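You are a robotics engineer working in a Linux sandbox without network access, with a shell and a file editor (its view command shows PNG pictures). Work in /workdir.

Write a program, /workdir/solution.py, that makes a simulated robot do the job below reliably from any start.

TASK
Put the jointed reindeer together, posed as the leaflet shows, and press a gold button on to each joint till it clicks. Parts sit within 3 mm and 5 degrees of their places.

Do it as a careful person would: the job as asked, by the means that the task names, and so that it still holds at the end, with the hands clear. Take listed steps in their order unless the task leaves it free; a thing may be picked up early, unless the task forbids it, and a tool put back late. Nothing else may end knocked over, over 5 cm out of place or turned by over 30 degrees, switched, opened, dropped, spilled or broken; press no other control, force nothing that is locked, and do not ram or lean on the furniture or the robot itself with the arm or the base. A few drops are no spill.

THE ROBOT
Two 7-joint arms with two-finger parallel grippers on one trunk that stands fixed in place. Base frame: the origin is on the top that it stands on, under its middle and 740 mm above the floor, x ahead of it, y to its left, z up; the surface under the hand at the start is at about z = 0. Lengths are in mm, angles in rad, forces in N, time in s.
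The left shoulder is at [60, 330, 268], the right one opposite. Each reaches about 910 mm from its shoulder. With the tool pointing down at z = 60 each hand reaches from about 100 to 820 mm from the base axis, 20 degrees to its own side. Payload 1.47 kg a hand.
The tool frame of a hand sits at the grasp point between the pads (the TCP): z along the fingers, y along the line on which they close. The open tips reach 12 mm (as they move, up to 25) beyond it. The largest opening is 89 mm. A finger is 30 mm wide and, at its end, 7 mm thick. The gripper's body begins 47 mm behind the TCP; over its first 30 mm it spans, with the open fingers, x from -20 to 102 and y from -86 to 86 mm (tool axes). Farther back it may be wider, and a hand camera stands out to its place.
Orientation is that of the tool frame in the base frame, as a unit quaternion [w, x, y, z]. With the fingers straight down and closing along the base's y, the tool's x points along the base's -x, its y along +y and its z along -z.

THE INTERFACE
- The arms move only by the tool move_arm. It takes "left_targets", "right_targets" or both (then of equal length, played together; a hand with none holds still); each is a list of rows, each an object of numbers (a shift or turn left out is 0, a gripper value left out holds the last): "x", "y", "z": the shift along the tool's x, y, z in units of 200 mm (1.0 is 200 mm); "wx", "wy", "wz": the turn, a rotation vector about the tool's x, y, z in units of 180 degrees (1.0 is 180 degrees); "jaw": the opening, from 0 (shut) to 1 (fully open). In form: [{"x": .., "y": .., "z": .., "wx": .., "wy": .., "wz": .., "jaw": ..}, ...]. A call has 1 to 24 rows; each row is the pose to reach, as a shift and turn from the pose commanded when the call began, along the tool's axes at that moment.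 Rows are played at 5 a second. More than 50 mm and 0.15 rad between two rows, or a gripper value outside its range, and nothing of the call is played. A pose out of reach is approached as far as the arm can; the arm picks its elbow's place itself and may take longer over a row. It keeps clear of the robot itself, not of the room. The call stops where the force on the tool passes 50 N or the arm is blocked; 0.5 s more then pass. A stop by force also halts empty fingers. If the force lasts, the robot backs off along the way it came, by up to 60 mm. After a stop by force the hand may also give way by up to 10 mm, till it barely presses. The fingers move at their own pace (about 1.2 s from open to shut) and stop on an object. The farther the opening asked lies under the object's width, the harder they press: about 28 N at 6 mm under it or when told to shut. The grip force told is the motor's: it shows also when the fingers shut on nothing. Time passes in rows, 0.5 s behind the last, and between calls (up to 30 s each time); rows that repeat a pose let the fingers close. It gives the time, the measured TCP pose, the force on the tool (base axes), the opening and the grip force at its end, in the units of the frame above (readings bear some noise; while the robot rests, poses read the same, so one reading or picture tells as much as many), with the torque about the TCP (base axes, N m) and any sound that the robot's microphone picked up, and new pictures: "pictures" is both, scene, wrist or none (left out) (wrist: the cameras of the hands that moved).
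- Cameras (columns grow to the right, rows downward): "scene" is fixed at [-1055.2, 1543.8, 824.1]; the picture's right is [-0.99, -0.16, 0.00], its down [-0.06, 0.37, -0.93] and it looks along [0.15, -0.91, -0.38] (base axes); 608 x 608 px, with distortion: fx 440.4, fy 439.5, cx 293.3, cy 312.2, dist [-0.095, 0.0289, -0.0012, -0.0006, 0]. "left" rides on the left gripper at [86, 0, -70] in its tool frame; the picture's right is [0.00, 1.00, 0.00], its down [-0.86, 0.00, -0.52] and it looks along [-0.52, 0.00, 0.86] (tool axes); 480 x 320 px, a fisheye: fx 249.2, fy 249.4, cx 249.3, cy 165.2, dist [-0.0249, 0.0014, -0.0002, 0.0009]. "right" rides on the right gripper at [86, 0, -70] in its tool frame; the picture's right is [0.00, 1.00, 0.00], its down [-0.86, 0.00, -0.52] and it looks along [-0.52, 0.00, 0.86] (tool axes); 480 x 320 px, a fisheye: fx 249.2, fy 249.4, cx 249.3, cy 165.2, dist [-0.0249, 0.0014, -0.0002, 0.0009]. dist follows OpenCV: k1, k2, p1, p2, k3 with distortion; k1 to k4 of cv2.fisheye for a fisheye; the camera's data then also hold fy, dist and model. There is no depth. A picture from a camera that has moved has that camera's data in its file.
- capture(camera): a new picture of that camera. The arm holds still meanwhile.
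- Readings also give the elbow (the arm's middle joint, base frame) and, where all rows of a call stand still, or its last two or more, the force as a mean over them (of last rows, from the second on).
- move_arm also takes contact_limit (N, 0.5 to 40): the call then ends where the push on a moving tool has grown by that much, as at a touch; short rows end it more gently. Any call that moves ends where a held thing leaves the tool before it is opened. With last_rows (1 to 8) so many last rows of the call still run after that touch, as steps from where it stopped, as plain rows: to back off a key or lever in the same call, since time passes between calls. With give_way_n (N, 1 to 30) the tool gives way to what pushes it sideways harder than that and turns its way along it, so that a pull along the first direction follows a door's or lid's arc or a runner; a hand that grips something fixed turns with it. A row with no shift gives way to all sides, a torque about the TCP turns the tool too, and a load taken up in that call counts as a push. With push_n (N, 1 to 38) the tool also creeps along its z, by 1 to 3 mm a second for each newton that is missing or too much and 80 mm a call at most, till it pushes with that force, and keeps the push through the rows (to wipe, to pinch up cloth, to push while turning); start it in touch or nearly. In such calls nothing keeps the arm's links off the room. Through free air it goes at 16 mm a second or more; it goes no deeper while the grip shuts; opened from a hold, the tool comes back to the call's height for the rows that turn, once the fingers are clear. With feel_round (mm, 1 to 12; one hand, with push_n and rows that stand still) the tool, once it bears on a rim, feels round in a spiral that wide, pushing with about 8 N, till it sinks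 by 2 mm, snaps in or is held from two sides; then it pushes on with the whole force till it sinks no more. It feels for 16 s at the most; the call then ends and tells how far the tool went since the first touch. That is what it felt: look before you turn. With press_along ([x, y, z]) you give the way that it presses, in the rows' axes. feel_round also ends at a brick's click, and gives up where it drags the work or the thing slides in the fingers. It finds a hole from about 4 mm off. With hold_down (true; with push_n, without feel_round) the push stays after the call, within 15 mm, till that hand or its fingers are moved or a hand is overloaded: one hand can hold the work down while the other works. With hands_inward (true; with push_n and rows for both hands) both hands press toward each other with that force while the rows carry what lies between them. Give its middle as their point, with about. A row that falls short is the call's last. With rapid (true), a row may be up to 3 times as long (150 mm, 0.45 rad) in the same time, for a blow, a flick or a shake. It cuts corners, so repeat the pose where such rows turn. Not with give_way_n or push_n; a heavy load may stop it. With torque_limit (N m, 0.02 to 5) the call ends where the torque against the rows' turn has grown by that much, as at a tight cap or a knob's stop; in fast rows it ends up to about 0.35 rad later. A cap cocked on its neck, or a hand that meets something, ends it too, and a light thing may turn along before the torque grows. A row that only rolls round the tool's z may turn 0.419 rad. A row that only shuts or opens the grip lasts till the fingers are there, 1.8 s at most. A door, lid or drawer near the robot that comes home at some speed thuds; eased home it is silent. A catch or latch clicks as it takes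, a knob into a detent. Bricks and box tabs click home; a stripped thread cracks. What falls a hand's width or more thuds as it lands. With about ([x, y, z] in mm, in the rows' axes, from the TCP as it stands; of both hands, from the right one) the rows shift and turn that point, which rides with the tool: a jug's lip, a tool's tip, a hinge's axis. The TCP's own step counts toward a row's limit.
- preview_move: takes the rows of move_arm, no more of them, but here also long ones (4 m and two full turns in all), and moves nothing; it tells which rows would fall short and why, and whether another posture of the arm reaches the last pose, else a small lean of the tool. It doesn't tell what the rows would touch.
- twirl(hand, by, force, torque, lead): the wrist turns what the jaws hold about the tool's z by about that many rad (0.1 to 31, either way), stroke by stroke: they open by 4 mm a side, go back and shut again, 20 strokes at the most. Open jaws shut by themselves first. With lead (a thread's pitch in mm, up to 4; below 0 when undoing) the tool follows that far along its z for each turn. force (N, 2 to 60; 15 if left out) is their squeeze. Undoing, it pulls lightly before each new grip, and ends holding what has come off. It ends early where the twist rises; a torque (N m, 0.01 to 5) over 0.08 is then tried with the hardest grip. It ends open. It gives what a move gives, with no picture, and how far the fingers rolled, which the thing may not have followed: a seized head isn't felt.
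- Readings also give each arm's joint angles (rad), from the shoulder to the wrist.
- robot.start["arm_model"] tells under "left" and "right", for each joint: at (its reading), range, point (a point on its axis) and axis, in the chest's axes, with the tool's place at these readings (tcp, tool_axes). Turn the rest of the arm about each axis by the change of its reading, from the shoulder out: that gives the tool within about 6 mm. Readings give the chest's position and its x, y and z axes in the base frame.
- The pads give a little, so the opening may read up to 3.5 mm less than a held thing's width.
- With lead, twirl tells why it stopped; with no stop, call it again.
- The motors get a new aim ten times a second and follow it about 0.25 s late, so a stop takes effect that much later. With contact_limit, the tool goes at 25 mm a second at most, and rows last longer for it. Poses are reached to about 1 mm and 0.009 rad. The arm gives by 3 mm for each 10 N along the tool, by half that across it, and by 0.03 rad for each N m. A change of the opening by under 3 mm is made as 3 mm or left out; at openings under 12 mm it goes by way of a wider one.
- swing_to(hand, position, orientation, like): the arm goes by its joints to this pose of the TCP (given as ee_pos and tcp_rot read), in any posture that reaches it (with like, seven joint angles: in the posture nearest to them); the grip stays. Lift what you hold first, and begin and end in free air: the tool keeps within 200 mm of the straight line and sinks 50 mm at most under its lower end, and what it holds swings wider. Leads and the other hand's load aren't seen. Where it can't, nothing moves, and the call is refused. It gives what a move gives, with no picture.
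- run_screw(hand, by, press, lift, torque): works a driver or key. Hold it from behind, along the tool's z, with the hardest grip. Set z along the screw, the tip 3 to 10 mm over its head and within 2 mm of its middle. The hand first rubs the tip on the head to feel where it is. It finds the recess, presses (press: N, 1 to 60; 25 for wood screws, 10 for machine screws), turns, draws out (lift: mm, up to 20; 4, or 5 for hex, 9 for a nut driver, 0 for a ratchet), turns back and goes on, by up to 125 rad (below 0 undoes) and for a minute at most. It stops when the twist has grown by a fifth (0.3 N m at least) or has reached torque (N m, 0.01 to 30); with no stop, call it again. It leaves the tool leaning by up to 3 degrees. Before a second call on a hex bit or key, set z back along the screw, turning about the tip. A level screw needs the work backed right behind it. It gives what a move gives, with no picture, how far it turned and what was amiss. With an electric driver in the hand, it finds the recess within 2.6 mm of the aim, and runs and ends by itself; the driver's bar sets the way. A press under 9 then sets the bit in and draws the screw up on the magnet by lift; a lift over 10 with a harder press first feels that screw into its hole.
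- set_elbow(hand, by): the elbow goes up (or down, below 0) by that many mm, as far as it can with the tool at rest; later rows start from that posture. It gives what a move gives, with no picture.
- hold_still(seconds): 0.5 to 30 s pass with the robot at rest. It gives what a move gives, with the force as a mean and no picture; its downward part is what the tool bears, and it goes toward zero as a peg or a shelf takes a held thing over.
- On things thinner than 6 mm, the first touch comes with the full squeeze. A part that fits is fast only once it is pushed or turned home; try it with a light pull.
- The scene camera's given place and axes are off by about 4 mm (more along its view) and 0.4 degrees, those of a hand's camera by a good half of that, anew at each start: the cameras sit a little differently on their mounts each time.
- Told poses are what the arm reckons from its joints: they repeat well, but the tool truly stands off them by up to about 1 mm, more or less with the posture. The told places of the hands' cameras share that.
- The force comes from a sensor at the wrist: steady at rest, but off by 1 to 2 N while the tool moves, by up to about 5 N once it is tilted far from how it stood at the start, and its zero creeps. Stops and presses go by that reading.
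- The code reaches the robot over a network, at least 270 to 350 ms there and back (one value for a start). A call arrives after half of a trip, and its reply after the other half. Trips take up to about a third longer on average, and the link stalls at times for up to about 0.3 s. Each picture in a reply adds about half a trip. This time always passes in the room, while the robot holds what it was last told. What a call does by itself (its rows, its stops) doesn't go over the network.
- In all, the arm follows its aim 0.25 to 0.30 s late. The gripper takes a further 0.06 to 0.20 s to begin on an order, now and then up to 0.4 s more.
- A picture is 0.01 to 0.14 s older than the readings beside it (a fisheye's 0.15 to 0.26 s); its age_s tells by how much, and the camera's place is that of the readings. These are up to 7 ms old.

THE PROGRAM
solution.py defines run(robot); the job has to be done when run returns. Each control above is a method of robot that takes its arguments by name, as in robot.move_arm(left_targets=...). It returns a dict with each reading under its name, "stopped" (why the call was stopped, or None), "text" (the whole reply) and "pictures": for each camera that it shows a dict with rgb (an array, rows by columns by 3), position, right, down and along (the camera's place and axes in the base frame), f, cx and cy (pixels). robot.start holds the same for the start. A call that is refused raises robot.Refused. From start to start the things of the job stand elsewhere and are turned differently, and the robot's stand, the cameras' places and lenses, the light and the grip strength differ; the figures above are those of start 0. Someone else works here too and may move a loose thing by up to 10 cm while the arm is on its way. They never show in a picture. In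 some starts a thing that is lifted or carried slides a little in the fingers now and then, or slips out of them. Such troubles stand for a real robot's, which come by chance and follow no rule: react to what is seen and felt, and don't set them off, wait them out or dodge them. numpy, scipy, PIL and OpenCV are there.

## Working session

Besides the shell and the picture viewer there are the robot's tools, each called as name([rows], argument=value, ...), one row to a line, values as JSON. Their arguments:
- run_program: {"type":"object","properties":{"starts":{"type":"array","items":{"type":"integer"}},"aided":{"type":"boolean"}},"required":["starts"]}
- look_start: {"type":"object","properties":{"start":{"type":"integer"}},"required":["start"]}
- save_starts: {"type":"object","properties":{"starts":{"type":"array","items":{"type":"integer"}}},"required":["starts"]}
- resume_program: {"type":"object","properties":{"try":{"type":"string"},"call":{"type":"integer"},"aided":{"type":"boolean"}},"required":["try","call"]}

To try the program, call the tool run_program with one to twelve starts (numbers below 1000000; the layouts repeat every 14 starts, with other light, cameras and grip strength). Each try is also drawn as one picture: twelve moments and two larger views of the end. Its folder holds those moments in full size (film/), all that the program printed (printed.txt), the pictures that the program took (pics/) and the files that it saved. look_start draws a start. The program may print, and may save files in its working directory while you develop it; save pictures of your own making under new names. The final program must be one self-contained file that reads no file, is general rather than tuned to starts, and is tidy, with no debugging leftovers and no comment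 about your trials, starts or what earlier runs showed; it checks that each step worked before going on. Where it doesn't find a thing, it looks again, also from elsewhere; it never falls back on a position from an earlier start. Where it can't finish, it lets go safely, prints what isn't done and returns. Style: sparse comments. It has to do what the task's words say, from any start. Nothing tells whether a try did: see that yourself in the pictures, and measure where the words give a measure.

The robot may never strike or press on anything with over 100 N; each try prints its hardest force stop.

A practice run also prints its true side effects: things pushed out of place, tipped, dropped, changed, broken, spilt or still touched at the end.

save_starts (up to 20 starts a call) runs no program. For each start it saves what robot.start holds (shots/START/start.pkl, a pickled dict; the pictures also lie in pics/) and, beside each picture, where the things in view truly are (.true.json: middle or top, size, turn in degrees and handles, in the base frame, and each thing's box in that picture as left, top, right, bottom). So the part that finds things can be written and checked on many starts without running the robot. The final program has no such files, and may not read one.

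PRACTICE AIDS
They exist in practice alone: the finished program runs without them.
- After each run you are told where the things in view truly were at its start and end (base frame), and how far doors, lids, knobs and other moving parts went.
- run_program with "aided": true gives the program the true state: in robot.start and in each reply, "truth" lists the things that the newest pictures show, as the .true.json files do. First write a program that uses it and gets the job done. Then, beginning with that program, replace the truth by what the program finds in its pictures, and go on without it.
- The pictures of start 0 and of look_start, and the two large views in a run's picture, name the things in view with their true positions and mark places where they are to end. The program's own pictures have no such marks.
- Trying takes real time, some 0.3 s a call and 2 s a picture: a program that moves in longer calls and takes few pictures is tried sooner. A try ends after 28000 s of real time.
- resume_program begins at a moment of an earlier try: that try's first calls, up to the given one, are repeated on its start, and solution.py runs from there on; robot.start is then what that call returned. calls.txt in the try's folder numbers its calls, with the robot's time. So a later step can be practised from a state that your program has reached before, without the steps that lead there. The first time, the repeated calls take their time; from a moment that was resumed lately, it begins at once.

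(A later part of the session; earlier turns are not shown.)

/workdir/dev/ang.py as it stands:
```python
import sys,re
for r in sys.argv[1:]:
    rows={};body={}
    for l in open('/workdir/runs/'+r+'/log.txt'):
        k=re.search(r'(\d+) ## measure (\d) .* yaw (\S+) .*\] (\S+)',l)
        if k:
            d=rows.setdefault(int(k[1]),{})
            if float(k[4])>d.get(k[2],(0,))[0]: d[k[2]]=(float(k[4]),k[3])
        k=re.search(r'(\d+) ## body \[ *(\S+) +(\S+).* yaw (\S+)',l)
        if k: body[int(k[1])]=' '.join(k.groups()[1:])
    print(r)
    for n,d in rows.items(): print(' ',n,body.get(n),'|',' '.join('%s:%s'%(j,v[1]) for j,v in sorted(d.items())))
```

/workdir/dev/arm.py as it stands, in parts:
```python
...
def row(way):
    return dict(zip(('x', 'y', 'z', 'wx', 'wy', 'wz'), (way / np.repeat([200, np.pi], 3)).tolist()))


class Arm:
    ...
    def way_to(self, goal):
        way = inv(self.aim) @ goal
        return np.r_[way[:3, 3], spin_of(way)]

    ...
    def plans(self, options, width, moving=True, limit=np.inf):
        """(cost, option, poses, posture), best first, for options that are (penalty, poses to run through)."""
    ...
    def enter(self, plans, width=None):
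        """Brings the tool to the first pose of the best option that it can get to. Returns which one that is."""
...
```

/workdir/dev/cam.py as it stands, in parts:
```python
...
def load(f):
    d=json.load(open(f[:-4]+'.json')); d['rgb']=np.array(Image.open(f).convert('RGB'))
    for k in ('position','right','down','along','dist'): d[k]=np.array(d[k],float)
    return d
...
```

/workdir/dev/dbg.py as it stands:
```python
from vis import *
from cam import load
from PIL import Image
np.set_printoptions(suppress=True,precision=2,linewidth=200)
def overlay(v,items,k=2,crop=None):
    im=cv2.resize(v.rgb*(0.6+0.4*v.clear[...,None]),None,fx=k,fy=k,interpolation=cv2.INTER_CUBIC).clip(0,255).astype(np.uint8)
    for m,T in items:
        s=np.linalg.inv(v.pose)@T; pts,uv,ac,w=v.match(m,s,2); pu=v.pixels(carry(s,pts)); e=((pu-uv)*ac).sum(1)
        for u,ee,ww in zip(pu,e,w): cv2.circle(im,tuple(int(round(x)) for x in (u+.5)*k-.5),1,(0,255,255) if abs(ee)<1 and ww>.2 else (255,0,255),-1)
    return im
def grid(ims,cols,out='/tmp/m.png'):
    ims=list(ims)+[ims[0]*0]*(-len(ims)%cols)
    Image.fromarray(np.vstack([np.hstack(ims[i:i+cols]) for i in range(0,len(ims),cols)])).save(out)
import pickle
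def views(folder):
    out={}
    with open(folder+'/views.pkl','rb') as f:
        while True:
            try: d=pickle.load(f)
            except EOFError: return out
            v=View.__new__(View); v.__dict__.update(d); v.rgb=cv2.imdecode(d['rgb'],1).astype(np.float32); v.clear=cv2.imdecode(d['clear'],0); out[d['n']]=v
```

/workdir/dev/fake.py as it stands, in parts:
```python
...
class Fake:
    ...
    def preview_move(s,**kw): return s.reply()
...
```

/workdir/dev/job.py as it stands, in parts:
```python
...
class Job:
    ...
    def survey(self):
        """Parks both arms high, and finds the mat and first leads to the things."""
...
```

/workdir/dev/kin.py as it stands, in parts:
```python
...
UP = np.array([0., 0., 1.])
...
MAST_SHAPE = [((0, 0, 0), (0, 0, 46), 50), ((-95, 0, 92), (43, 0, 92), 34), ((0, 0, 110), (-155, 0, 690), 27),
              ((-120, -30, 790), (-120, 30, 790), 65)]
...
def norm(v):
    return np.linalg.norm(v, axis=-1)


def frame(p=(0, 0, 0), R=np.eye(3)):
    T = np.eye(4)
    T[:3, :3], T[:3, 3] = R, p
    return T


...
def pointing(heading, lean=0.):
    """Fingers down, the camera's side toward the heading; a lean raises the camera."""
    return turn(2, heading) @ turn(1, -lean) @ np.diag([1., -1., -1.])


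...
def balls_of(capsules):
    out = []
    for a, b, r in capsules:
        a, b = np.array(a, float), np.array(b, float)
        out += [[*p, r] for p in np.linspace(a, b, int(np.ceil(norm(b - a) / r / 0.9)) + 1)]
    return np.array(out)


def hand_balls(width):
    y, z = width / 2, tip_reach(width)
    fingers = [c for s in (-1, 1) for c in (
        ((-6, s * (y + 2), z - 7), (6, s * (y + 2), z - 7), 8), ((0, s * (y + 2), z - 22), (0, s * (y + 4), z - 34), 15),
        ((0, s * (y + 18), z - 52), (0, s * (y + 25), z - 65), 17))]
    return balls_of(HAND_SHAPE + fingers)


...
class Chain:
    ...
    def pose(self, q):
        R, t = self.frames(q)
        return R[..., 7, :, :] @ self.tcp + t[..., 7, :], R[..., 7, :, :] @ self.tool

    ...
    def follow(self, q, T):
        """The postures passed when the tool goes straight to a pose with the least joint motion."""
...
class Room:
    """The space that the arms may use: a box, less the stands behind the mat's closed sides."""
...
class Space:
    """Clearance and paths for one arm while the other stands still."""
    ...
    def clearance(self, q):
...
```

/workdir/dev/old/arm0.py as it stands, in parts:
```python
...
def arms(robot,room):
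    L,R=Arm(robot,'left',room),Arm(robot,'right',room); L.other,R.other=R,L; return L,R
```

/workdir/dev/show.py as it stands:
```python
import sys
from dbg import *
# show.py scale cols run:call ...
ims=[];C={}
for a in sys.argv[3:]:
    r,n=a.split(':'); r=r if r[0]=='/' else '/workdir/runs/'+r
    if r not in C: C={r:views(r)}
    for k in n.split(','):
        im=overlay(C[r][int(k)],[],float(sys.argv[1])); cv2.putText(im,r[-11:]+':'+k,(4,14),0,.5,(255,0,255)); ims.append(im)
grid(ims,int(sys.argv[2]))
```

```bash
cd /workdir/dev; cat sim.py fake.py two.sh build.py brief.sh; cd ../runs; grep -n "preview\|## pick\|plans" 022_start7/log.txt | cut -c1-330 | tail -30
```

```text
import os; os.environ['OMP_NUM_THREADS']='1'; os.environ['OPENBLAS_NUM_THREADS']='1'
from fake import *
from vis import *
from lay import layout
import cam,glob,time
cv2.setNumThreads(1)
PL={n:Plate(n) for n in DRAWINGS}
g=np.mgrid[-100:100:.25,-100:100:.25,0:1].transpose(1,2,3,0)[:,:,0]
if os.path.exists('/tmp/tex.pkl'): TEX=pickle.load(open('/tmp/tex.pkl','rb'))
else:
    TEX={n:np.vstack([m.colour_at(g[i:i+50]) for i in range(0,800,50)]).astype(np.uint8) for n,m in PL.items()}; pickle.dump(TEX,open('/tmp/tex.pkl','wb'))
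def centre(n):
    P=np.vstack([p for _,p in PL[n].solid]); return np.r_[(P.max(0)+P.min(0))/2,0]
def real(k):
    L=layout(k)
    for f in glob.glob('/workdir/runs/012*/views.pkl'):
        if int(f.split('start')[1].split('/')[0])%14==k:
            for d in pickle.load(open(f,'rb')):
                for t in d['truth']:
                    if 'button' in t['name'] and all(norm(np.array(t['centre'])-u['centre'])>5 for u in L): L.append(t)
    th=[];rests=[]
    for t in L:
        n=t['name'].replace('reindeer ','').replace('snap ',''); T=flat(*t['centre'][:2],0,np.radians(t['yaw']))
        if n in PL: th.append([n,raised(T,4 if n=='body' else 16)@frame(-centre(n))])
        elif n=='button': th.append([n,raised(T,8.3)])
        elif 'rest' in n: rests.append((T,np.array(t['size'][:2])/2))
    W=flat(350,-45,0,np.pi) if k==1 else flat(0,0 if k in (2,5,6,8,10,12) else -305 if k==4 else -405,0)
    return th,rests,W
COL=np.array([[60,330],[60,-330],[0,0.]])
def rdist(r,p): return norm(np.maximum(np.abs(carry(inv(r[0]),np.r_[p[:2],0])[:2])-r[1],0))
def make(seed):
    rng=np.random.default_rng(seed); U=rng.uniform
    while True:
        if seed<14: th,rests,W=real(seed)
        else:
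            W=[flat(0,0,0),flat(0,-405,0),flat(0,-405,0),flat(0,-305,0),flat(0,-200,0),flat(350,-45,0,np.pi),flat(350,300,0,np.pi)][seed%7]
            B=W@flat(U(140,220),U(-25,45),4,-np.pi/2+U(-.6,.6)); A=W@flat(U(150,280),U(250,315),0,U(-.6,.6)); H=W@flat(U(130,285),U(-260,-195),0,U(-.6,.6))
            th=[['body',B]]+[[n,A@flat(0,y,16,-np.pi/2)@frame(-centre(n))] for n,y in (('hind leg',86),('foreleg',29),('hind leg',-29),('foreleg',-86))]
            th+=[[n,H@flat(x,y,16,-np.pi/2)@frame(-centre(n))] for n,x,y in (('head',3,-40),('tail',-12,56))]
            rests=[(A,np.array([45,105])),(H,np.array([45,80]))]
        B=[t[1] for t in th if t[0]=='body'][0]; obs=rests+[(B,np.array([82,36]))]
        if seed>=14 and min(rdist(r,c) for r in obs for c in COL)<65: continue
        while sum(t[0]=='button' for t in th)<6:
            p=carry(W,(U(-22,175),U(-270,280),8.3))
            if abs(carry(inv(W),p)[1])>65 and min(rdist(r,p) for r in obs)>25 and norm(COL-p[:2]).min()>76 and all(norm(t[1][:3,3]-p)>33 for t in th): th.append(['button',frame(p)])
        return th,rests,W
class Sim(Fake):
    def __init__(s,seed):
        super().__init__(seed if seed<14 else [10,0,3,4,4,1,1][seed%7]); s.th,s.rests,s.W=make(seed); s.held={a:None for a in SIDES}; s.snapped=[]; s.rng=np.random.default_rng(seed)
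        p=dict(s.start['pictures']['left'],right=[1,0,0],down=[0,1,0],along=[0,0,1]); p['dist']=np.array(p['dist']); s.rays=cam.ray(p,np.dstack(np.indices((320,480))[::-1])).reshape(-1,3).astype(np.float32)
        s.fix={a:nudge(s.rng.normal(size=6)*np.repeat([1.2,.003],3)) for a in SIDES}; s.body=[t for t in s.th if t[0]=='body'][0]; s.log=open('sim.txt','w'); print([(a,f[:3,3].round(2),(spin_of(f)*1000).round(1)) for a,f in s.fix.items()],file=s.log)
    def render(s,pic,a):
        C=s.T(a)@s.mount[a]@s.fix[a]
        def hit(T,sel=slice(None)):
            L=(inv(T)@C).astype(np.float32); d=s.rays[sel]@L[:3,:3].T; return L[:2,3]+d[:,:2]*(L[2,3]/np.maximum(-d[:,2:],1e-3))
        p=hit(s.W); im=np.full((len(p),3),200.); im[p[:,0]<-47]=70; im[(p[:,0]>-35)&(p[:,0]<385)&(p[:,1]>-405)&(p[:,1]<455)]=(105,113,122)
        for T,h in s.rests: im[(np.abs(hit(raised(T,5)))<h).all(1)]=(195,158,112)
        for n,T in sorted(s.th,key=lambda t:t[1][2,3]):
            c=carry(inv(C),T[:3,3]); sel=np.flatnonzero(s.rays@c/norm(c)>np.cos(np.arcsin(min((14 if n=='button' else 105)/norm(c),1))))
            if n=='button':
                for z in np.linspace(-8.3,0,9): im[sel[norm(hit(T@frame((0,0,z)),sel))<7]]=(200,150,70) if z==0 else (120,85,35)
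            else:
                i=np.clip(((hit(T,sel)+100)*4).round(),0,799).astype(int); c=TEX[n][i[:,0],i[:,1]]; im[sel[c.any(1)]]=c[c.any(1)]
        return (cv2.GaussianBlur(im.reshape(320,480,3),(0,0),.8)+s.rng.normal(size=(320,480,1))*2).clip(0,255).astype(np.uint8)
    def reply(s,**kw):
        for a,h in s.held.items():
            if h: h[0][1]=s.T(a)@h[1]
        return super().reply(**kw)
    def move_arm(s,**kw):
        a=[a for a in SIDES if a+'_targets' in kw][0]; w0=s.w[a]; super().move_arm(**kw); s.calls-=1; text=''; T=s.T(a); h=s.held[a]
        if s.w[a]==0 and w0>0:
            for t in s.th:
                for x,y,z,w in ([(j[1],j[2],5,5) for j in JOINTS] if t[0]=='body' else [(*GRIPS[t[0]][:2],0,GRIPS[t[0]][3])]):
                    c=carry(inv(T)@t[1],(x,y,z))
                    if abs(c[0])<16 and abs(c[1])<(w0-w)/2 and 10<c[2]<tip_reach(w): s.held[a]=(t,flat(0,-c[1],0)@inv(T)@t[1]); s.w[a]=w
        elif h:
            n,P=h[0]; on=min(norm(carry(s.body[1],(j[1],j[2],0))[:2]-P[:2,3]) for j in JOINTS)<1.4
            if s.w[a]>w0: print('release',n,'%.2f'%min(norm(carry(s.body[1],(j[1],j[2],0))[:2]-P[:2,3]) for j in JOINTS),file=s.log,flush=True); s.held[a]=None; h[0][1]=flat(*P[:2,3],(8.3+8*on) if n=='button' else 4+4*on,yaw_of(P))
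            elif n=='button' and on and P[2,3]<15: text='heard: snap'; s.snapped.append(1)
        return s.reply(text=text)
if __name__=='__main__':
    for k in sys.argv[1:]:
        os.system('rm -rf /tmp/fake/'+k); os.makedirs('/tmp/fake/'+k,exist_ok=True); os.chdir('/tmp/fake/'+k); r=Sim(int(k)); t=time.time(); print('--- seed',k)
        open('things.txt','w').write('\n'.join('%s %s %d'%(n,T[:2,3].round(),np.degrees(yaw_of(T))) for n,T in r.th))
        runpy.run_path('/workdir/solution.py')['run'](r); print('    calls',r.calls,'snaps',len(r.snapped),'cpu %d'%(time.time()-t),flush=True)
import sys,pickle,runpy,os
sys.path.insert(0,'/workdir/dev')
from kin import *
class Refused(Exception): pass
class Fake:
    Refused=Refused
    def __init__(s,k):
        s.start=pickle.load(open('/workdir/shots/%d/start.pkl'%k,'rb')); s.C={a:Chain(s.start,a) for a in SIDES}
        s.q={a:np.array(s.start[a+'_joint angles']) for a in SIDES}; s.w={a:88.8 for a in SIDES}; s.calls=0
        s.aim={a:s.T(a) for a in SIDES}
        s.mount={a:inv(s.T(a))@frame(p['position'],Rotation.from_matrix(np.c_[p['right'],p['down'],p['along']]).as_matrix()) for a in SIDES for p in [s.start['pictures'][a]]}; s.start.update({k:v for k,v in Fake.reply(s).items() if k!='pictures'})
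    def T(s,a): return frame(*s.C[a].pose(s.q[a]))
    def reply(s,text='',stopped=None):
        d=dict(text=text,stopped=stopped,pictures={}); s.calls+=1
        for a in SIDES:
            T=s.T(a); d[a+'_ee_pos']=T[:3,3].tolist(); d[a+'_tcp_rot']=np.roll(Rotation.from_matrix(T[:3,:3]).as_quat(),1).tolist(); d[a+'_joint angles']=s.q[a].tolist(); d[a+'_grip_width']=s.w[a]; d[a+'_ft_force']=[0,0,0]
        return d
    def move_arm(s,**kw):
        for a in SIDES:
            rows=kw.get(a+'_targets')
            if rows:
                assert len(rows)<=24; A=s.aim[a]
                for r in rows:
                    s.aim[a]=A@nudge(np.array([r[k] for k in ('x','y','z','wx','wy','wz')])*np.repeat([200,np.pi],3))
                    s.q[a]=s.C[a].follow(s.q[a],s.aim[a])[0,-1]
                    if 'jaw' in r: s.w[a]=r['jaw']*OPEN
        return s.reply()
    def swing_to(s,hand,position,orientation,like): s.q[hand]=np.array(like); s.aim[hand]=s.T(hand); return s.reply()
    def preview_move(s,**kw): return s.reply()
    def render(s,pic,a): return pic['rgb']
    def capture(s,camera):
        d=s.reply(); p=dict(s.start['pictures'][camera]); T=s.T(camera)@s.mount[camera]
        p.update(position=T[:3,3],right=T[:3,0],down=T[:3,1],along=T[:3,2]); p['rgb']=s.render(p,camera); d['pictures'][camera]=p; return d
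if __name__=='__main__':
    for k in sys.argv[1:]:
        os.makedirs('/tmp/fake/'+k,exist_ok=True); os.chdir('/tmp/fake/'+k); r=Fake(int(k))
        runpy.run_path('/workdir/solution.py')['run'](r); print(k,r.calls)
#!/bin/bash
# two.sh "seeds a" "seeds b"
cd /workdir/dev; python3 build.py kin shapes vis arm dbg0 job
python3 sim.py $1 > /tmp/a.txt 2>&1 &
python3 sim.py $2 > /tmp/b.txt 2>&1; wait; cat /tmp/a.txt /tmp/b.txt | uniq -c
import sys,re
mods=sys.argv[1:]
local={'kin','shapes','vis','arm0','arm','eyes','job','find'}
imports=[];body=[]
for m in mods:
    lines=[]
    for l in open('/workdir/dev/'+m+'.py').read().split('\n'):
        k=re.match(r'(from|import) (\w+)',l)
        if k:
            if k.group(2) not in local and l not in imports: imports.append(l)
        else: lines.append(l)
    body.append('\n'.join(lines).strip('\n'))
imports.sort(key=lambda l:(l.startswith('from'),l))
open('/workdir/solution.py','w').write('\n'.join(imports)+'\n\n'+'\n\n\n'.join(body)+'\n')
#!/bin/bash
# one line per run: threading results, troubles
for r in "$@"; do d=/workdir/runs/$r; echo "$r cpu $(tail -1 $d/log.txt | cut -c1-4) refused $(grep -c REFUSED $d/log.txt) noroute $(grep -c NOROUTE $d/log.txt) thread: $(grep '## thread' $d/log.txt | awk '{printf "%s ", $7}')"; grep -E "TROUBLE|heard: [^s]" $d/log.txt | cut -c6-260; grep "## held" $d/log.txt | tr -d '[]' | awk '($5*$5+$6*$6+$7*$7>3.5 || $11*$11+$12*$12>4 || $13<0.6)' | cut -c6-100; python3 /workdir/dev/ang.py $r | tail -1; done
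448:  59  224 preview [ 131.31 -215.4    37.59] right hand would fall short: row 2 (row 2: the arm would meet the robot's body; short by 13.0 mm and 0.0 rad; no clear posture reaches the last pose from here; it does with the tool turned by [-0.209,
449:  59  225 preview [ 131.95 -214.39   37.59] right hand would fall short: row 2 (row 2: the arm would meet the robot's body; short by 12.0 mm and 0.0 rad; no clear posture reaches the last pose from here; it does with the tool turned by [-0.209,
452:  59  226 plans [(3.3, 72), (3.3, 72), (3.4, 72), (3.7, 72)]
463:  61  229 plans [(4.8, 48), (4.9, 83), (5.0, 56), (5.0, 48)]
472:  62  234 plans [(30.8, 1), (30.8, 1), (31.1, 1), (31.6, 1)]
476:  62  237 ## pick foreleg [ 0.03 -0.06 -0.  ] yaw 0.0 tilt [ 0. -0.] 0.98 [  1.   -40.    21.59] yaw -88.5 tilt [0. 0.]
477:  62  238 preview [ 130.76 -216.96   37.59] right hand would fall short: row 2 (row 2: the arm would meet the robot's body; short by 15.0 mm and 0.0 rad; no clear posture reaches the last pose from here; it does with the tool turned by [-0.262,
478:  62  239 preview [ 131.4  -215.94   37.59] right hand would fall short: row 2 (row 2: the arm would meet the robot's body; short by 13.0 mm and 0.0 rad; no clear posture reaches the last pose from here; it does with the tool turned by [-0.262,
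479:  62  240 preview [ 132.04 -214.93   37.59] right hand would fall short: row 2 (row 2: the arm would meet the robot's body; short by 13.0 mm and 0.0 rad; no clear posture reaches the last pose from here; it does with the tool turned by [-0.262,
482:  63  241 plans [(4.2, 80), (4.3, 80), (4.3, 24), (4.4, 72)]
495:  65  246 plans [(5.1, 64), (5.4, 50), (5.4, 48), (5.5, 50)]
506:  66  254 plans [(39.2, 0), (39.5, 0), (39.7, 0), (40.1, 0)]
514:  67  261 ## pick foreleg [-0.19 -0.49 -0.  ] yaw -0.1 tilt [-0.  0.] 0.99 [  1.   -40.    21.59] yaw 91.5 tilt [0. 0.]
515:  67  262 preview [ 130.41 -216.64   37.59] right hand would fall short: row 2 (row 2: the arm would meet the robot's body; short by 15.0 mm and 0.0 rad; no clear posture reaches the last pose from here; it does with the tool turned by [-0.262,
516:  67  263 preview [ 131.04 -215.63   37.59] right hand would fall short: row 2 (row 2: the arm would meet the robot's body; short by 13.0 mm and 0.0 rad; no clear posture reaches the last pose from here; it does with the tool turned by [-0.209,
517:  67  264 preview [ 131.68 -214.61   37.59] right hand would fall short: row 2 (row 2: the arm would meet the robot's body; short by 13.0 mm and 0.0 rad; no clear posture reaches the last pose from here; it does with the tool turned by [-0.209,
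520:  67  265 plans [(3.2, 72), (3.2, 72), (3.3, 72), (3.6, 72)]
531:  69  268 plans [(5.1, 48), (5.3, 48), (5.4, 64), (5.4, 56)]
540:  70  273 plans [(36.9, 1), (37.2, 1), (37.5, 1), (37.7, 1)]
544:  70  276 ## pick foreleg [-0.01 -0.14 -0.  ] yaw -0.0 tilt [-0. -0.] 0.98 [  1.   -40.    21.59] yaw -88.5 tilt [0. 0.]
545:  70  277 preview [ 130.62 -216.72   37.59] right hand would fall short: row 2 (row 2: the arm would meet the robot's body; short by 15.0 mm and 0.0 rad; no clear posture reaches the last pose from here; it does with the tool turned by [-0.262,
546:  70  278 preview [ 131.25 -215.7    37.59] right hand would fall short: row 2 (row 2: the arm would meet the robot's body; short by 13.0 mm and 0.0 rad; no clear posture reaches the last pose from here; it does with the tool turned by [-0.262,
547:  70  279 preview [ 131.89 -214.68   37.59] right hand would fall short: row 2 (row 2: the arm would meet the robot's body; short by 13.0 mm and 0.0 rad; no clear posture reaches the last pose from here; it does with the tool turned by [-0.262,
550:  71  280 plans [(3.9, 72), (4.1, 72), (4.2, 72), (4.7, 64)]
561:  72  283 plans [(4.9, 48), (5.0, 83), (5.1, 48), (5.2, 83)]
570:  74  288 plans [(42.2, 0), (42.3, 0), (42.5, 0), (42.7, 1)]
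574:  74  291 ## pick foreleg [-0.05 -0.47 -0.  ] yaw 0.0 tilt [-0.  0.] 0.97 [  1.   -40.    21.59] yaw 91.5 tilt [0. 0.]
575:  74  292 preview [ 130.43 -216.67   37.59] right hand would fall short: row 2 (row 2: the arm would meet the robot's body; short by 15.0 mm and 0.0 rad; no clear posture reaches the last pose from here; it does with the tool turned by [-0.262,
576:  74  293 preview [ 131.06 -215.65   37.59] right hand would fall short: row 2 (row 2: the arm would meet the robot's body; short by 13.0 mm and 0.0 rad; no clear posture reaches the last pose from here; it does with the tool turned by [-0.209,
577:  74  294 preview [ 131.7  -214.63   37.59] right hand would fall short: row 2 (row 2: the arm would meet the robot's body; short by 13.0 mm and 0.0 rad; no clear posture reaches the last pose from here; it does with the tool turned by [-0.209,
```

```bash
cd /workdir/runs; ls 022_start7; grep -n "preview" 022_start7/calls.txt | head -3 | cut -c1-900; sed -n 462,478p 022_start7/log.txt | cut -c1-260; grep "## found" 022_start8/log.txt | tail -2; cat /tmp/t5.py
```

```text
calls.txt
film
film.png
log.txt
pics
printed.txt
solution.py
truth.txt
views.pkl
159:159 296.6 s preview_move
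160:160 296.9 s preview_move
161:161 297.3 s preview_move
  60  229 ## measure 2 [ 0.14 -0.4  -0.01] yaw 0.3 tilt [0.2 2.8] 1.0
  61  229 plans [(4.8, 48), (4.9, 83), (5.0, 56), (5.0, 48)]
  61  230 right swing [ 202. -199.  106.] [ 2.32 -0.75 -1.43  2.54  2.55 -1.02  1.4 ] dq 0.03 clr 73 time: 410.7
  61  231 right move [ 193.9 -217.   105.7] err [-0.1 -0.2 -0.3] f [ 0.1  0.2 -0.2] w 70.0 clr 55 time: 411.9
  61  232 look
  62  232    seen foreleg 0.89 [ 170.09 -224.66   16.  ] yaw -102.6 tilt [-0.  0.]
  62  232    seen foreleg 0.73 [ 251.63 -401.51   16.  ] yaw -94.3 tilt [ 0. -0.]
  62  232 ## found foreleg 0.89 [ 170.09 -224.66   16.  ] yaw -102.6 tilt [-0.  0.]
  62  233 right move [ 201.5 -198.5  105.7] err [ 0.1  0.2 -0.4] f [-0.5 -0.3 -0.4] w 70.0 clr 73 time: 414.3
  62  234 right move [ 201.5 -198.5  105.7] err [ 0.1  0.2 -0.4] f [-0.3 -0.4 -0.2] w 33.2 clr 73 time: 416.0
  62  234 plans [(30.8, 1), (30.8, 1), (31.1, 1), (31.6, 1)]
  62  235 right swing [ 173. -175.   61.] [ 2.31 -0.31 -1.16  2.73  2.63 -0.6   1.8 ] dq 0.01 clr 66 time: 417.6
  62  236 right move [ 130.8 -216.9   59.6] err [ 0.1 -0.6  0. ] f [-0.2  0.1 -0.1] w 33.2 clr 6 time: 419.2
  62  237 look
  62  237 ## pick foreleg [ 0.03 -0.06 -0.  ] yaw 0.0 tilt [ 0. -0.] 0.98 [  1.   -40.    21.59] yaw -88.5 tilt [0. 0.]
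  62  238 preview [ 130.76 -216.96   37.59] right hand would fall short: row 2 (row 2: the arm would meet the robot's body; short by 15.0 mm and 0.0 rad; no clear posture reaches the last pose from here; it does with the tool turned by [-0.262,
  62  239 preview [ 131.4  -215.94   37.59] right hand would fall short: row 2 (row 2: the arm would meet the robot's body; short by 13.0 mm and 0.0 rad; no clear posture reaches the last pose from here; it does with the tool turned by [-0.262,
  57  228 ## found body 0.94 [213.06  -7.34   4.  ] yaw -62.0 tilt [ 0. -0.]
  58  231 ## found head 0.93 [ 148.55 -249.26   16.  ] yaw -96.8 tilt [-0. -0.]
import sys; sys.path.insert(0,'/workdir/dev')
import os; os.chdir('/tmp')
from sim import *
S=runpy.run_path('/workdir/solution.py')
r=Sim(6); job=S['Job'](r); job.survey(); job.table.taken[:]=False
m=job.models['button']
for p,hs in (((25,257),(60,75,90,105,120)),((20,-73),(90,105,120,135,150,165))):
 pose=frame((*p,8.3))
 for arm in job.arms:
  for w in (27,OPEN):
   sp=arm.space(hand_balls(w),arm.other.home)
   for lean,bite in [(-.42,8),(-.6,5),(.85,3),(1.05,2)]:
    o=[]
    for h in hs:
        T=pose@S['grip'](m,np.radians(h)+np.pi*(lean<0),lean,bite); q=arm.chain.postures(T)
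        hb=hand_balls(w); g=min(sp.guard_gap(carry(backed(T,b),hb[:,:3]),hb[:,3]) for b in (0,11,22))
        pl=arm.plans([(0,[backed(T,22),T])],w,False)
        o.append('g%3d c%3d %4s'%(min(g,99),sp.clearance(q).max() if len(q) else -99,round(pl[0][0]) if pl else '-'))
    print(p,arm.side[0],int(w),'%5.2f'%lean,' |'.join(o))
```

```bash
cd /workdir; python3 dev/show.py 1.5 2 022_start7:234,237 ; cp /tmp/m.png /tmp/m1.png; grep -n "look" runs/022_start8/log.txt | tail -3
```

```text
531:  55  225 look
539:  57  228 look
555:  58  231 lookTraceback (most recent call last):
  File "/workdir/dev/show.py", line 9, in <module>
    im=overlay(C[r][int(k)],[],float(sys.argv[1])); cv2.putText(im,r[-11:]+':'+k,(4,14),0,.5,(255,0,255)); ims.append(im)
               ~~~~^^^^^^^^
KeyError: 234
```

```bash
cd /workdir; python3 dev/show.py 1.5 2 022_start7:232,237 022_start8:231,228
```

```text
(no output)
```

View /tmp/m.png

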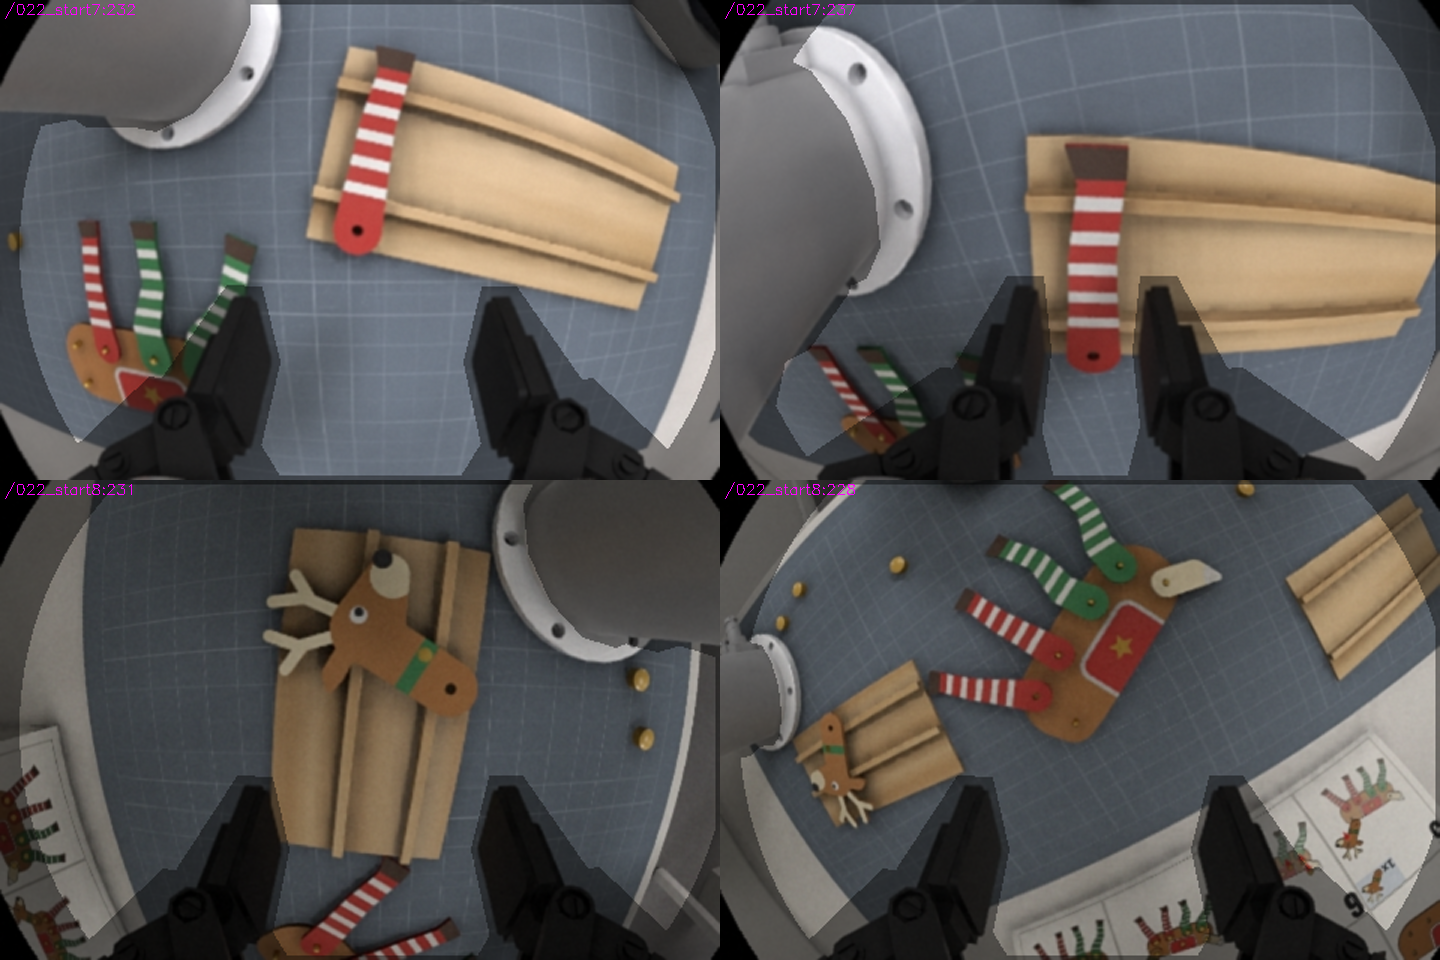

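```bash
cd /workdir/dev; cat e10.py; cat > e11.py <<'EOF'
from job import *
def run(robot):
    job = Job(robot); job.survey(); arm = job.arms[1]; rng = np.random.default_rng(1)
    S = np.r_[arm.chain.shoulder[:2], 0]; out = []
    for az in (20, 60, 100):
        for rel in range(0, 360, 45):
            a = np.radians(az); u = np.array([np.cos(a), np.sin(a), 0])
            T0 = frame(S + u * 215 + UP * 70, pointing(a + np.radians(rel)))
            pl = arm.plans([(0, [T0])], 34.)
            if not pl: continue
            try: arm.enter(pl, 34.)
            except Trouble: continue
            for z, tilt in ((58, 0), (37, 0), (22, 0), (37, .2), (30, .4)):
                R = Rotation.from_rotvec(np.cross(UP, u) * tilt).as_matrix() @ T0[:3, :3]
                A, B = frame(S + u * 215 + UP * z, R), frame(S + u * 70 + UP * z, R)
                t = robot.preview_move(right_targets=[row(arm.way_to(P)) for P in (A, B)])['text']
                out.append((az, rel, z, tilt, arm.q, A, B, t))
                pickle.dump(out, open('e11.pkl', 'wb'))
EOF
python3 build.py kin shapes vis arm dbg0 job e11
```

```text
from job import *
def run(robot):
    job=Job(robot); job.survey(); out=[]
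    for arm,col,azs in ((job.arms[0],0,range(-180,1,20)),(job.arms[1],0,range(-140,-19,30)),(job.arms[1],2,range(-140,61,25))):
        c=np.r_[job.table.columns[col],0]
        for az in azs:
            a=np.radians(az); u=np.array([np.cos(a),np.sin(a),0])
            for lean,dh in ((0.85,0),(-0.42,np.pi)):
                R=pointing(a+np.pi+dh,lean)
                try: arm.enter(arm.plans([(0,[frame(c+u*150+UP*60,R),frame(c+u*110+UP*45,R)])],27),27)
                except Trouble as t: LOG('## no',arm.side,col,az,lean); continue
                res=[]
                for w in (27,88):
                    arm.move(width=w,hold=6)
                    for z in (22,29,36,50):
                        t=robot.preview_move(**{arm.side+'_targets':[row(arm.way_to(frame(c+u*r+UP*z,R))) for r in (150,50)]})['text']
                        k=re.search(r'row (\d): (.*?); short by ([\d.]+)',t)
                        res.append('ok' if not k else '%d%s'%(50+float(k.group(3)),'' if k.group(1)=='2' and 'body' in k.group(2) else '?'))
                LOG('## lim',arm.side,col,az,lean,*res)
```

run_program(starts=[10], aided=true)

```text
start 10: the program ran to its end; ended at 215 s after 210 calls; force stops 0; side effects: none; picture: runs/023_start10/film.png
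truly, at the start (base frame, mm): reindeer body middle [192.0, -23.0, 7.0], turned -91.0 degrees; reindeer hind leg middle [305.0, 335.0, 14.0], turned -109.0 degrees; reindeer hind leg middle [267.0, 228.0, 14.0], turned -109.0 degrees; reindeer foreleg middle [285.0, 281.0, 14.0], turned -109.0 degrees; reindeer foreleg middle [247.0, 174.0, 14.0], turned -109.0 degrees; reindeer tail middle [204.0, -204.0, 14.0], turned -85.0 degrees; reindeer head middle [228.0, -298.0, 14.0], turned -85.0 degrees; snap button middle [32.0, -131.0, 5.0], turned -70.0 degrees; snap button middle [164.0, 278.0, 5.0], turned -112.0 degrees; snap button middle [47.0, -176.0, 5.0], turned -73.0 degrees; snap button middle [140.0, 242.0, 5.0], turned -115.0 degrees; snap button middle [75.0, -222.0, 5.0], turned -99.0 degrees; snap button middle [27.0, 210.0, 5.0], turned -115.0 degrees; leaflet middle [506.0, -10.0, 131.0], turned -90.0 degrees; ribbed rest middle [221.0, -258.0, 6.0], turned 5.0 degrees; ribbed rest middle [276.0, 255.0, 6.0], turned -19.0 degrees
truly, at the end (base frame, mm): reindeer body middle [192.0, -23.0, 7.0], turned -91.0 degrees; reindeer hind leg middle [305.0, 335.0, 14.0], turned -109.0 degrees; reindeer hind leg middle [267.0, 228.0, 14.0], turned -109.0 degrees; reindeer foreleg middle [285.0, 281.0, 14.0], turned -109.0 degrees; reindeer foreleg middle [247.0, 174.0, 14.0], turned -109.0 degrees; reindeer tail middle [204.0, -204.0, 14.0], turned -85.0 degrees; reindeer head middle [228.0, -298.0, 14.0], turned -85.0 degrees; snap button middle [32.0, -131.0, 5.0], turned -70.0 degrees; snap button middle [164.0, 278.0, 5.0], turned -112.0 degrees; snap button middle [47.0, -176.0, 5.0], turned -73.0 degrees; snap button middle [140.0, 242.0, 5.0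], turned -115.0 degrees; snap button middle [75.0, -222.0, 5.0], turned -99.0 degrees; ribbed rest middle [221.0, -258.0, 6.0], turned 5.0 degrees; ribbed rest middle [276.0, 255.0, 6.0], turned -19.0 degrees
```

```bash
cd /workdir/dev; cat > /tmp/g1.py <<'EOF'
import sys; sys.path.insert(0,'/workdir/dev')
import os,re; os.chdir('/tmp')
from fake import *
r=Fake(10); ch=r.C['right']; D=pickle.load(open('/workdir/runs/023_start10/e11.pkl','rb'))
print(D[1][-1])
hb=hand_balls(34); sp=Space(ch,hb,balls_of(MAST_SHAPE),Room((-999,-999),(999,999)))
S=np.r_[ch.shoulder[:2],0]; last=None
for az,rel,z,tilt,q,A,B,t in D:
    k=re.search(r'row (\d): (.*?); short by ([\d.]+)',t); lim=70+float(k.group(3)) if k else 70
    path=ch.follow(ch.follow(q,A)[0,-1],B)[0]; rr=norm(ch.pose(path)[0][:,:2]-S[:2]); c=sp.clearance(path)
    m=np.interp(5,np.minimum.accumulate(c)[::-1],rr[::-1])
    if last!=(az,rel): print('\n%4d %4d:'%(az,rel),end=''); last=(az,rel)
    print('  z%d t%.1f real %3d%s mod %3d |'%(z,tilt,lim,' ' if k and k.group(1)=='2' and 'body' in k.group(2) else '?',m),end='')
EOF
python3 /tmp/g1.py
```

```text
right hand would fall short: row 2 (row 2: the arm would meet the robot's body; short by 85.0 mm and 0.0 rad; no clear posture reaches the last pose from here)

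  20    0:  z58 t0.0 real 155  mod 172 |  z37 t0.0 real 155  mod 174 |  z22 t0.0 real 179  mod 173 |  z37 t0.2 real 130  mod 126 |  z30 t0.4 real  97  mod  96 |
  20   45:  z58 t0.0 real 155  mod 172 |  z37 t0.0 real 155  mod 174 |  z22 t0.0 real 179  mod 173 |  z37 t0.2 real 130  mod 126 |  z30 t0.4 real 111  mod 107 |
  20   90:  z58 t0.0 real 142  mod 172 |  z37 t0.0 real 155  mod 174 |  z22 t0.0 real 179  mod 173 |  z37 t0.2 real 136  mod 131 |  z30 t0.4 real 123  mod 121 |
  20  135:  z58 t0.0 real 142  mod 172 |  z37 t0.0 real 155  mod 174 |  z22 t0.0 real 179  mod 173 |  z37 t0.2 real 130  mod 126 |  z30 t0.4 real 112  mod 109 |
  20  180:  z58 t0.0 real 180  mod 189 |  z37 t0.0 real 180  mod 189 |  z22 t0.0 real 180  mod 189 |  z37 t0.2 real 161  mod 172 |  z30 t0.4 real 138  mod 152 |
  20  225:  z58 t0.0 real 153  mod 172 |  z37 t0.0 real 140  mod 174 |  z22 t0.0 real 179  mod 173 |  z37 t0.2 real 130  mod 126 |  z30 t0.4 real 111  mod 108 |
  20  270:  z58 t0.0 real 153  mod 172 |  z37 t0.0 real 155  mod 174 |  z22 t0.0 real 179  mod 173 |  z37 t0.2 real 136  mod 131 |  z30 t0.4 real 123  mod 121 |
  20  315:  z58 t0.0 real 177  mod 173 |  z37 t0.0 real 180  mod 174 |  z22 t0.0 real 179  mod 173 |  z37 t0.2 real 132  mod 126 |  z30 t0.4 real 112  mod 109 |
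  60    0:  z58 t0.0 real 153  mod 173 |  z37 t0.0 real 153  mod 174 |  z22 t0.0 real 179  mod 173 |  z37 t0.2 real 132  mod 126 |  z30 t0.4 real  91  mod  90 |
  60   45:  z58 t0.0 real 153  mod 173 |  z37 t0.0 real 155  mod 174 |  z22 t0.0 real 179  mod 173 |  z37 t0.2 real 132  mod 126 |  z30 t0.4 real 102  mod  98 |
  60   90:  z58 t0.0 real 142  mod 173 |  z37 t0.0 real 155  mod 174 |  z22 t0.0 real 179  mod 173 |  z37 t0.2 real 130  mod 126 |  z30 t0.4 real 115  mod 113 |
  60  135:  z58 t0.0 real 155  mod 173 |  z37 t0.0 real 155  mod 174 |  z22 t0.0 real 179  mod 173 |  z37 t0.2 real 130  mod 126 |  z30 t0.4 real 105  mod 103 |
  60  180:  z58 t0.0 real 177  mod 182 |  z37 t0.0 real 180  mod 181 |  z22 t0.0 real 179  mod 181 |  z37 t0.2 real 154  mod 165 |  z30 t0.4 real 132  mod 145 |
  60  225:  z58 t0.0 real 155  mod 172 |  z37 t0.0 real 155  mod 174 |  z22 t0.0 real 179  mod 173 |  z37 t0.2 real 130  mod 126 |  z30 t0.4 real 102  mod 107 |
  60  270:  z58 t0.0 real 155  mod 172 |  z37 t0.0 real 152  mod 174 |  z22 t0.0 real 179  mod 173 |  z37 t0.2 real 130  mod 126 |  z30 t0.4 real 115  mod 113 |
  60  315:  z58 t0.0 real 177  mod 173 |  z37 t0.0 real 180  mod 174 |  z22 t0.0 real 179  mod 173 |  z37 t0.2 real 132  mod 126 |  z30 t0.4 real 105  mod 103 |
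 100   45:  z58 t0.0 real 155  mod 173 |  z37 t0.0 real 165  mod 174 |  z22 t0.0 real 179  mod 173 |  z37 t0.2 real 132  mod 200 |  z30 t0.4 real  91? mod 200 |
 100   90:  z58 t0.0 real 155  mod 175 |  z37 t0.0 real 167  mod 178 |  z22 t0.0 real 188  mod 181 |  z37 t0.2 real 136  mod 200 |  z30 t0.4 real  91? mod 200 |
 100  135:  z58 t0.0 real 155  mod 174 |  z37 t0.0 real 167  mod 176 |  z22 t0.0 real 183  mod 176 |  z37 t0.2 real 133  mod 200 |  z30 t0.4 real  91? mod 200 |
 100  180:  z58 t0.0 real 179  mod 176 |  z37 t0.0 real 182  mod 176 |  z22 t0.0 real 180  mod 176 |  z37 t0.2 real 158  mod 200 |  z30 t0.4 real  91? mod 200 |
 100  225:  z58 t0.0 real 155  mod 172 |  z37 t0.0 real 179  mod 174 |  z22 t0.0 real 179  mod 173 |  z37 t0.2 real  75? mod 200 |  z30 t0.4 real  93? mod 200 |
 100  270:  z58 t0.0 real 176  mod 172 |  z37 t0.0 real 179  mod 174 |  z22 t0.0 real 179  mod 173 |  z37 t0.2 real  75? mod 200 |  z30 t0.4 real  93? mod 200 |
 100  315:  z58 t0.0 real 177  mod 173 |  z37 t0.0 real 180  mod 176 |  z22 t0.0 real 179  mod 178 |  z37 t0.2 real 132  mod 200 |  z30 t0.4 real  91? mod 200 |
```

```bash
cd /workdir/dev; cat > e11.py <<'EOF'
from job import *
def run(robot):
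    job = Job(robot); job.survey(); arm = job.arms[1]; rng = np.random.default_rng(1)
    S = np.r_[arm.chain.shoulder[:2], 0]; out = []
    for az in (-40, 20, 60, 100):
        for rel in range(0, 360, 45):
            a = np.radians(az); u = np.array([np.cos(a), np.sin(a), 0])
            T0 = frame(S + u * 175 + UP * 70, pointing(a + np.radians(rel)))
            pl = arm.plans([(0, [T0, frame(S + u * 148 + UP * 37, T0[:3, :3])])], 34.)
            if not pl: continue
            try: arm.enter(pl, 34.)
            except Trouble: continue
            for z, tilt in ((58, 0), (37, 0), (22, 0), (37, .12), (37, .24)):
                R = Rotation.from_rotvec(np.cross(UP, u) * tilt).as_matrix() @ T0[:3, :3]
                A, B = frame(S + u * 175 + UP * z, R), frame(S + u * 70 + UP * z, R)
                t = robot.preview_move(right_targets=[row(arm.way_to(P)) for P in (A, B)])['text']
                out.append((az, rel, z, tilt, arm.q, A, B, t))
                pickle.dump(out, open('e11.pkl', 'wb'))
EOF
python3 build.py kin shapes vis arm dbg0 job e11
```

```text
(no output)
```

run_program(starts=[7], aided=true)

```text
start 7: the program ran to its end; ended at 250 s after 250 calls; force stops 0; side effects: none; picture: runs/024_start7/film.png
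truly, at the start (base frame, mm): reindeer body middle [186.0, -363.0, 7.0], turned -91.0 degrees; reindeer hind leg middle [169.0, -49.0, 14.0], turned -103.0 degrees; reindeer hind leg middle [144.0, -160.0, 14.0], turned -103.0 degrees; reindeer foreleg middle [156.0, -105.0, 14.0], turned -103.0 degrees; reindeer foreleg middle [130.0, -216.0, 14.0], turned -103.0 degrees; reindeer tail middle [174.0, -605.0, 14.0], turned -98.0 degrees; reindeer head middle [177.0, -702.0, 14.0], turned -98.0 degrees; snap button middle [176.0, -509.0, 5.0], turned -101.0 degrees; snap button middle [-13.0, -244.0, 5.0], turned -65.0 degrees; snap button middle [31.0, -474.0, 5.0], turned -77.0 degrees; snap button middle [23.0, -200.0, 5.0], turned -69.0 degrees; snap button middle [-7.0, -562.0, 5.0], turned -68.0 degrees; snap button middle [6.0, -111.0, 5.0], turned -86.0 degrees; ribbed rest middle [179.0, -662.0, 6.0], turned -8.0 degrees; leaflet middle [514.0, -256.0, 131.0], turned -89.0 degrees; ribbed rest middle [150.0, -132.0, 6.0], turned -13.0 degrees
truly, at the end (base frame, mm): reindeer body middle [186.0, -363.0, 7.0], turned -91.0 degrees; reindeer hind leg middle [169.0, -49.0, 14.0], turned -103.0 degrees; reindeer hind leg middle [144.0, -160.0, 14.0], turned -103.0 degrees; reindeer foreleg middle [156.0, -105.0, 14.0], turned -103.0 degrees; reindeer foreleg middle [130.0, -216.0, 14.0], turned -103.0 degrees; reindeer tail middle [174.0, -605.0, 14.0], turned -98.0 degrees; reindeer head middle [177.0, -702.0, 14.0], turned -98.0 degrees; snap button middle [176.0, -509.0, 5.0], turned -101.0 degrees; snap button middle [-13.0, -244.0, 5.0], turned -65.0 degrees; snap button middle [23.0, -200.0, 5.0], turned -69.0 degrees; snap button middle [6.0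, -111.0, 5.0], turned -86.0 degrees; ribbed rest middle [150.0, -132.0, 6.0], turned -13.0 degrees; gift tag bundle middle [237.0, 375.0, 11.0], turned -86.0 degrees; red mailer right lid wing middle [253.0, 494.0, 1.0], turned to 0.0 degrees (shut 90.0, open 0.0); red mailer right back ear middle [172.0, 483.0, 1.0], turned to 0.0 degrees (shut 90.0, open 0.0); red mailer right inner wall middle [95.0, 425.0, 1.0], turned to 0.0 degrees (shut 90.0, open 0.0)
truly, parts that move: red mailer right lid wing turns from 90 (shut) to 0 (open) degrees: 0 at the start, 0 to 0 on the way, 0 at the end; red mailer right back ear turns from 90 (shut) to 0 (open) degrees: 0 at the start, 0 to 0 on the way, 0 at the end; red mailer right inner wall turns from 90 (shut) to 0 (open) degrees: 0 at the start, 0 to 0 on the way, 0 at the end
```

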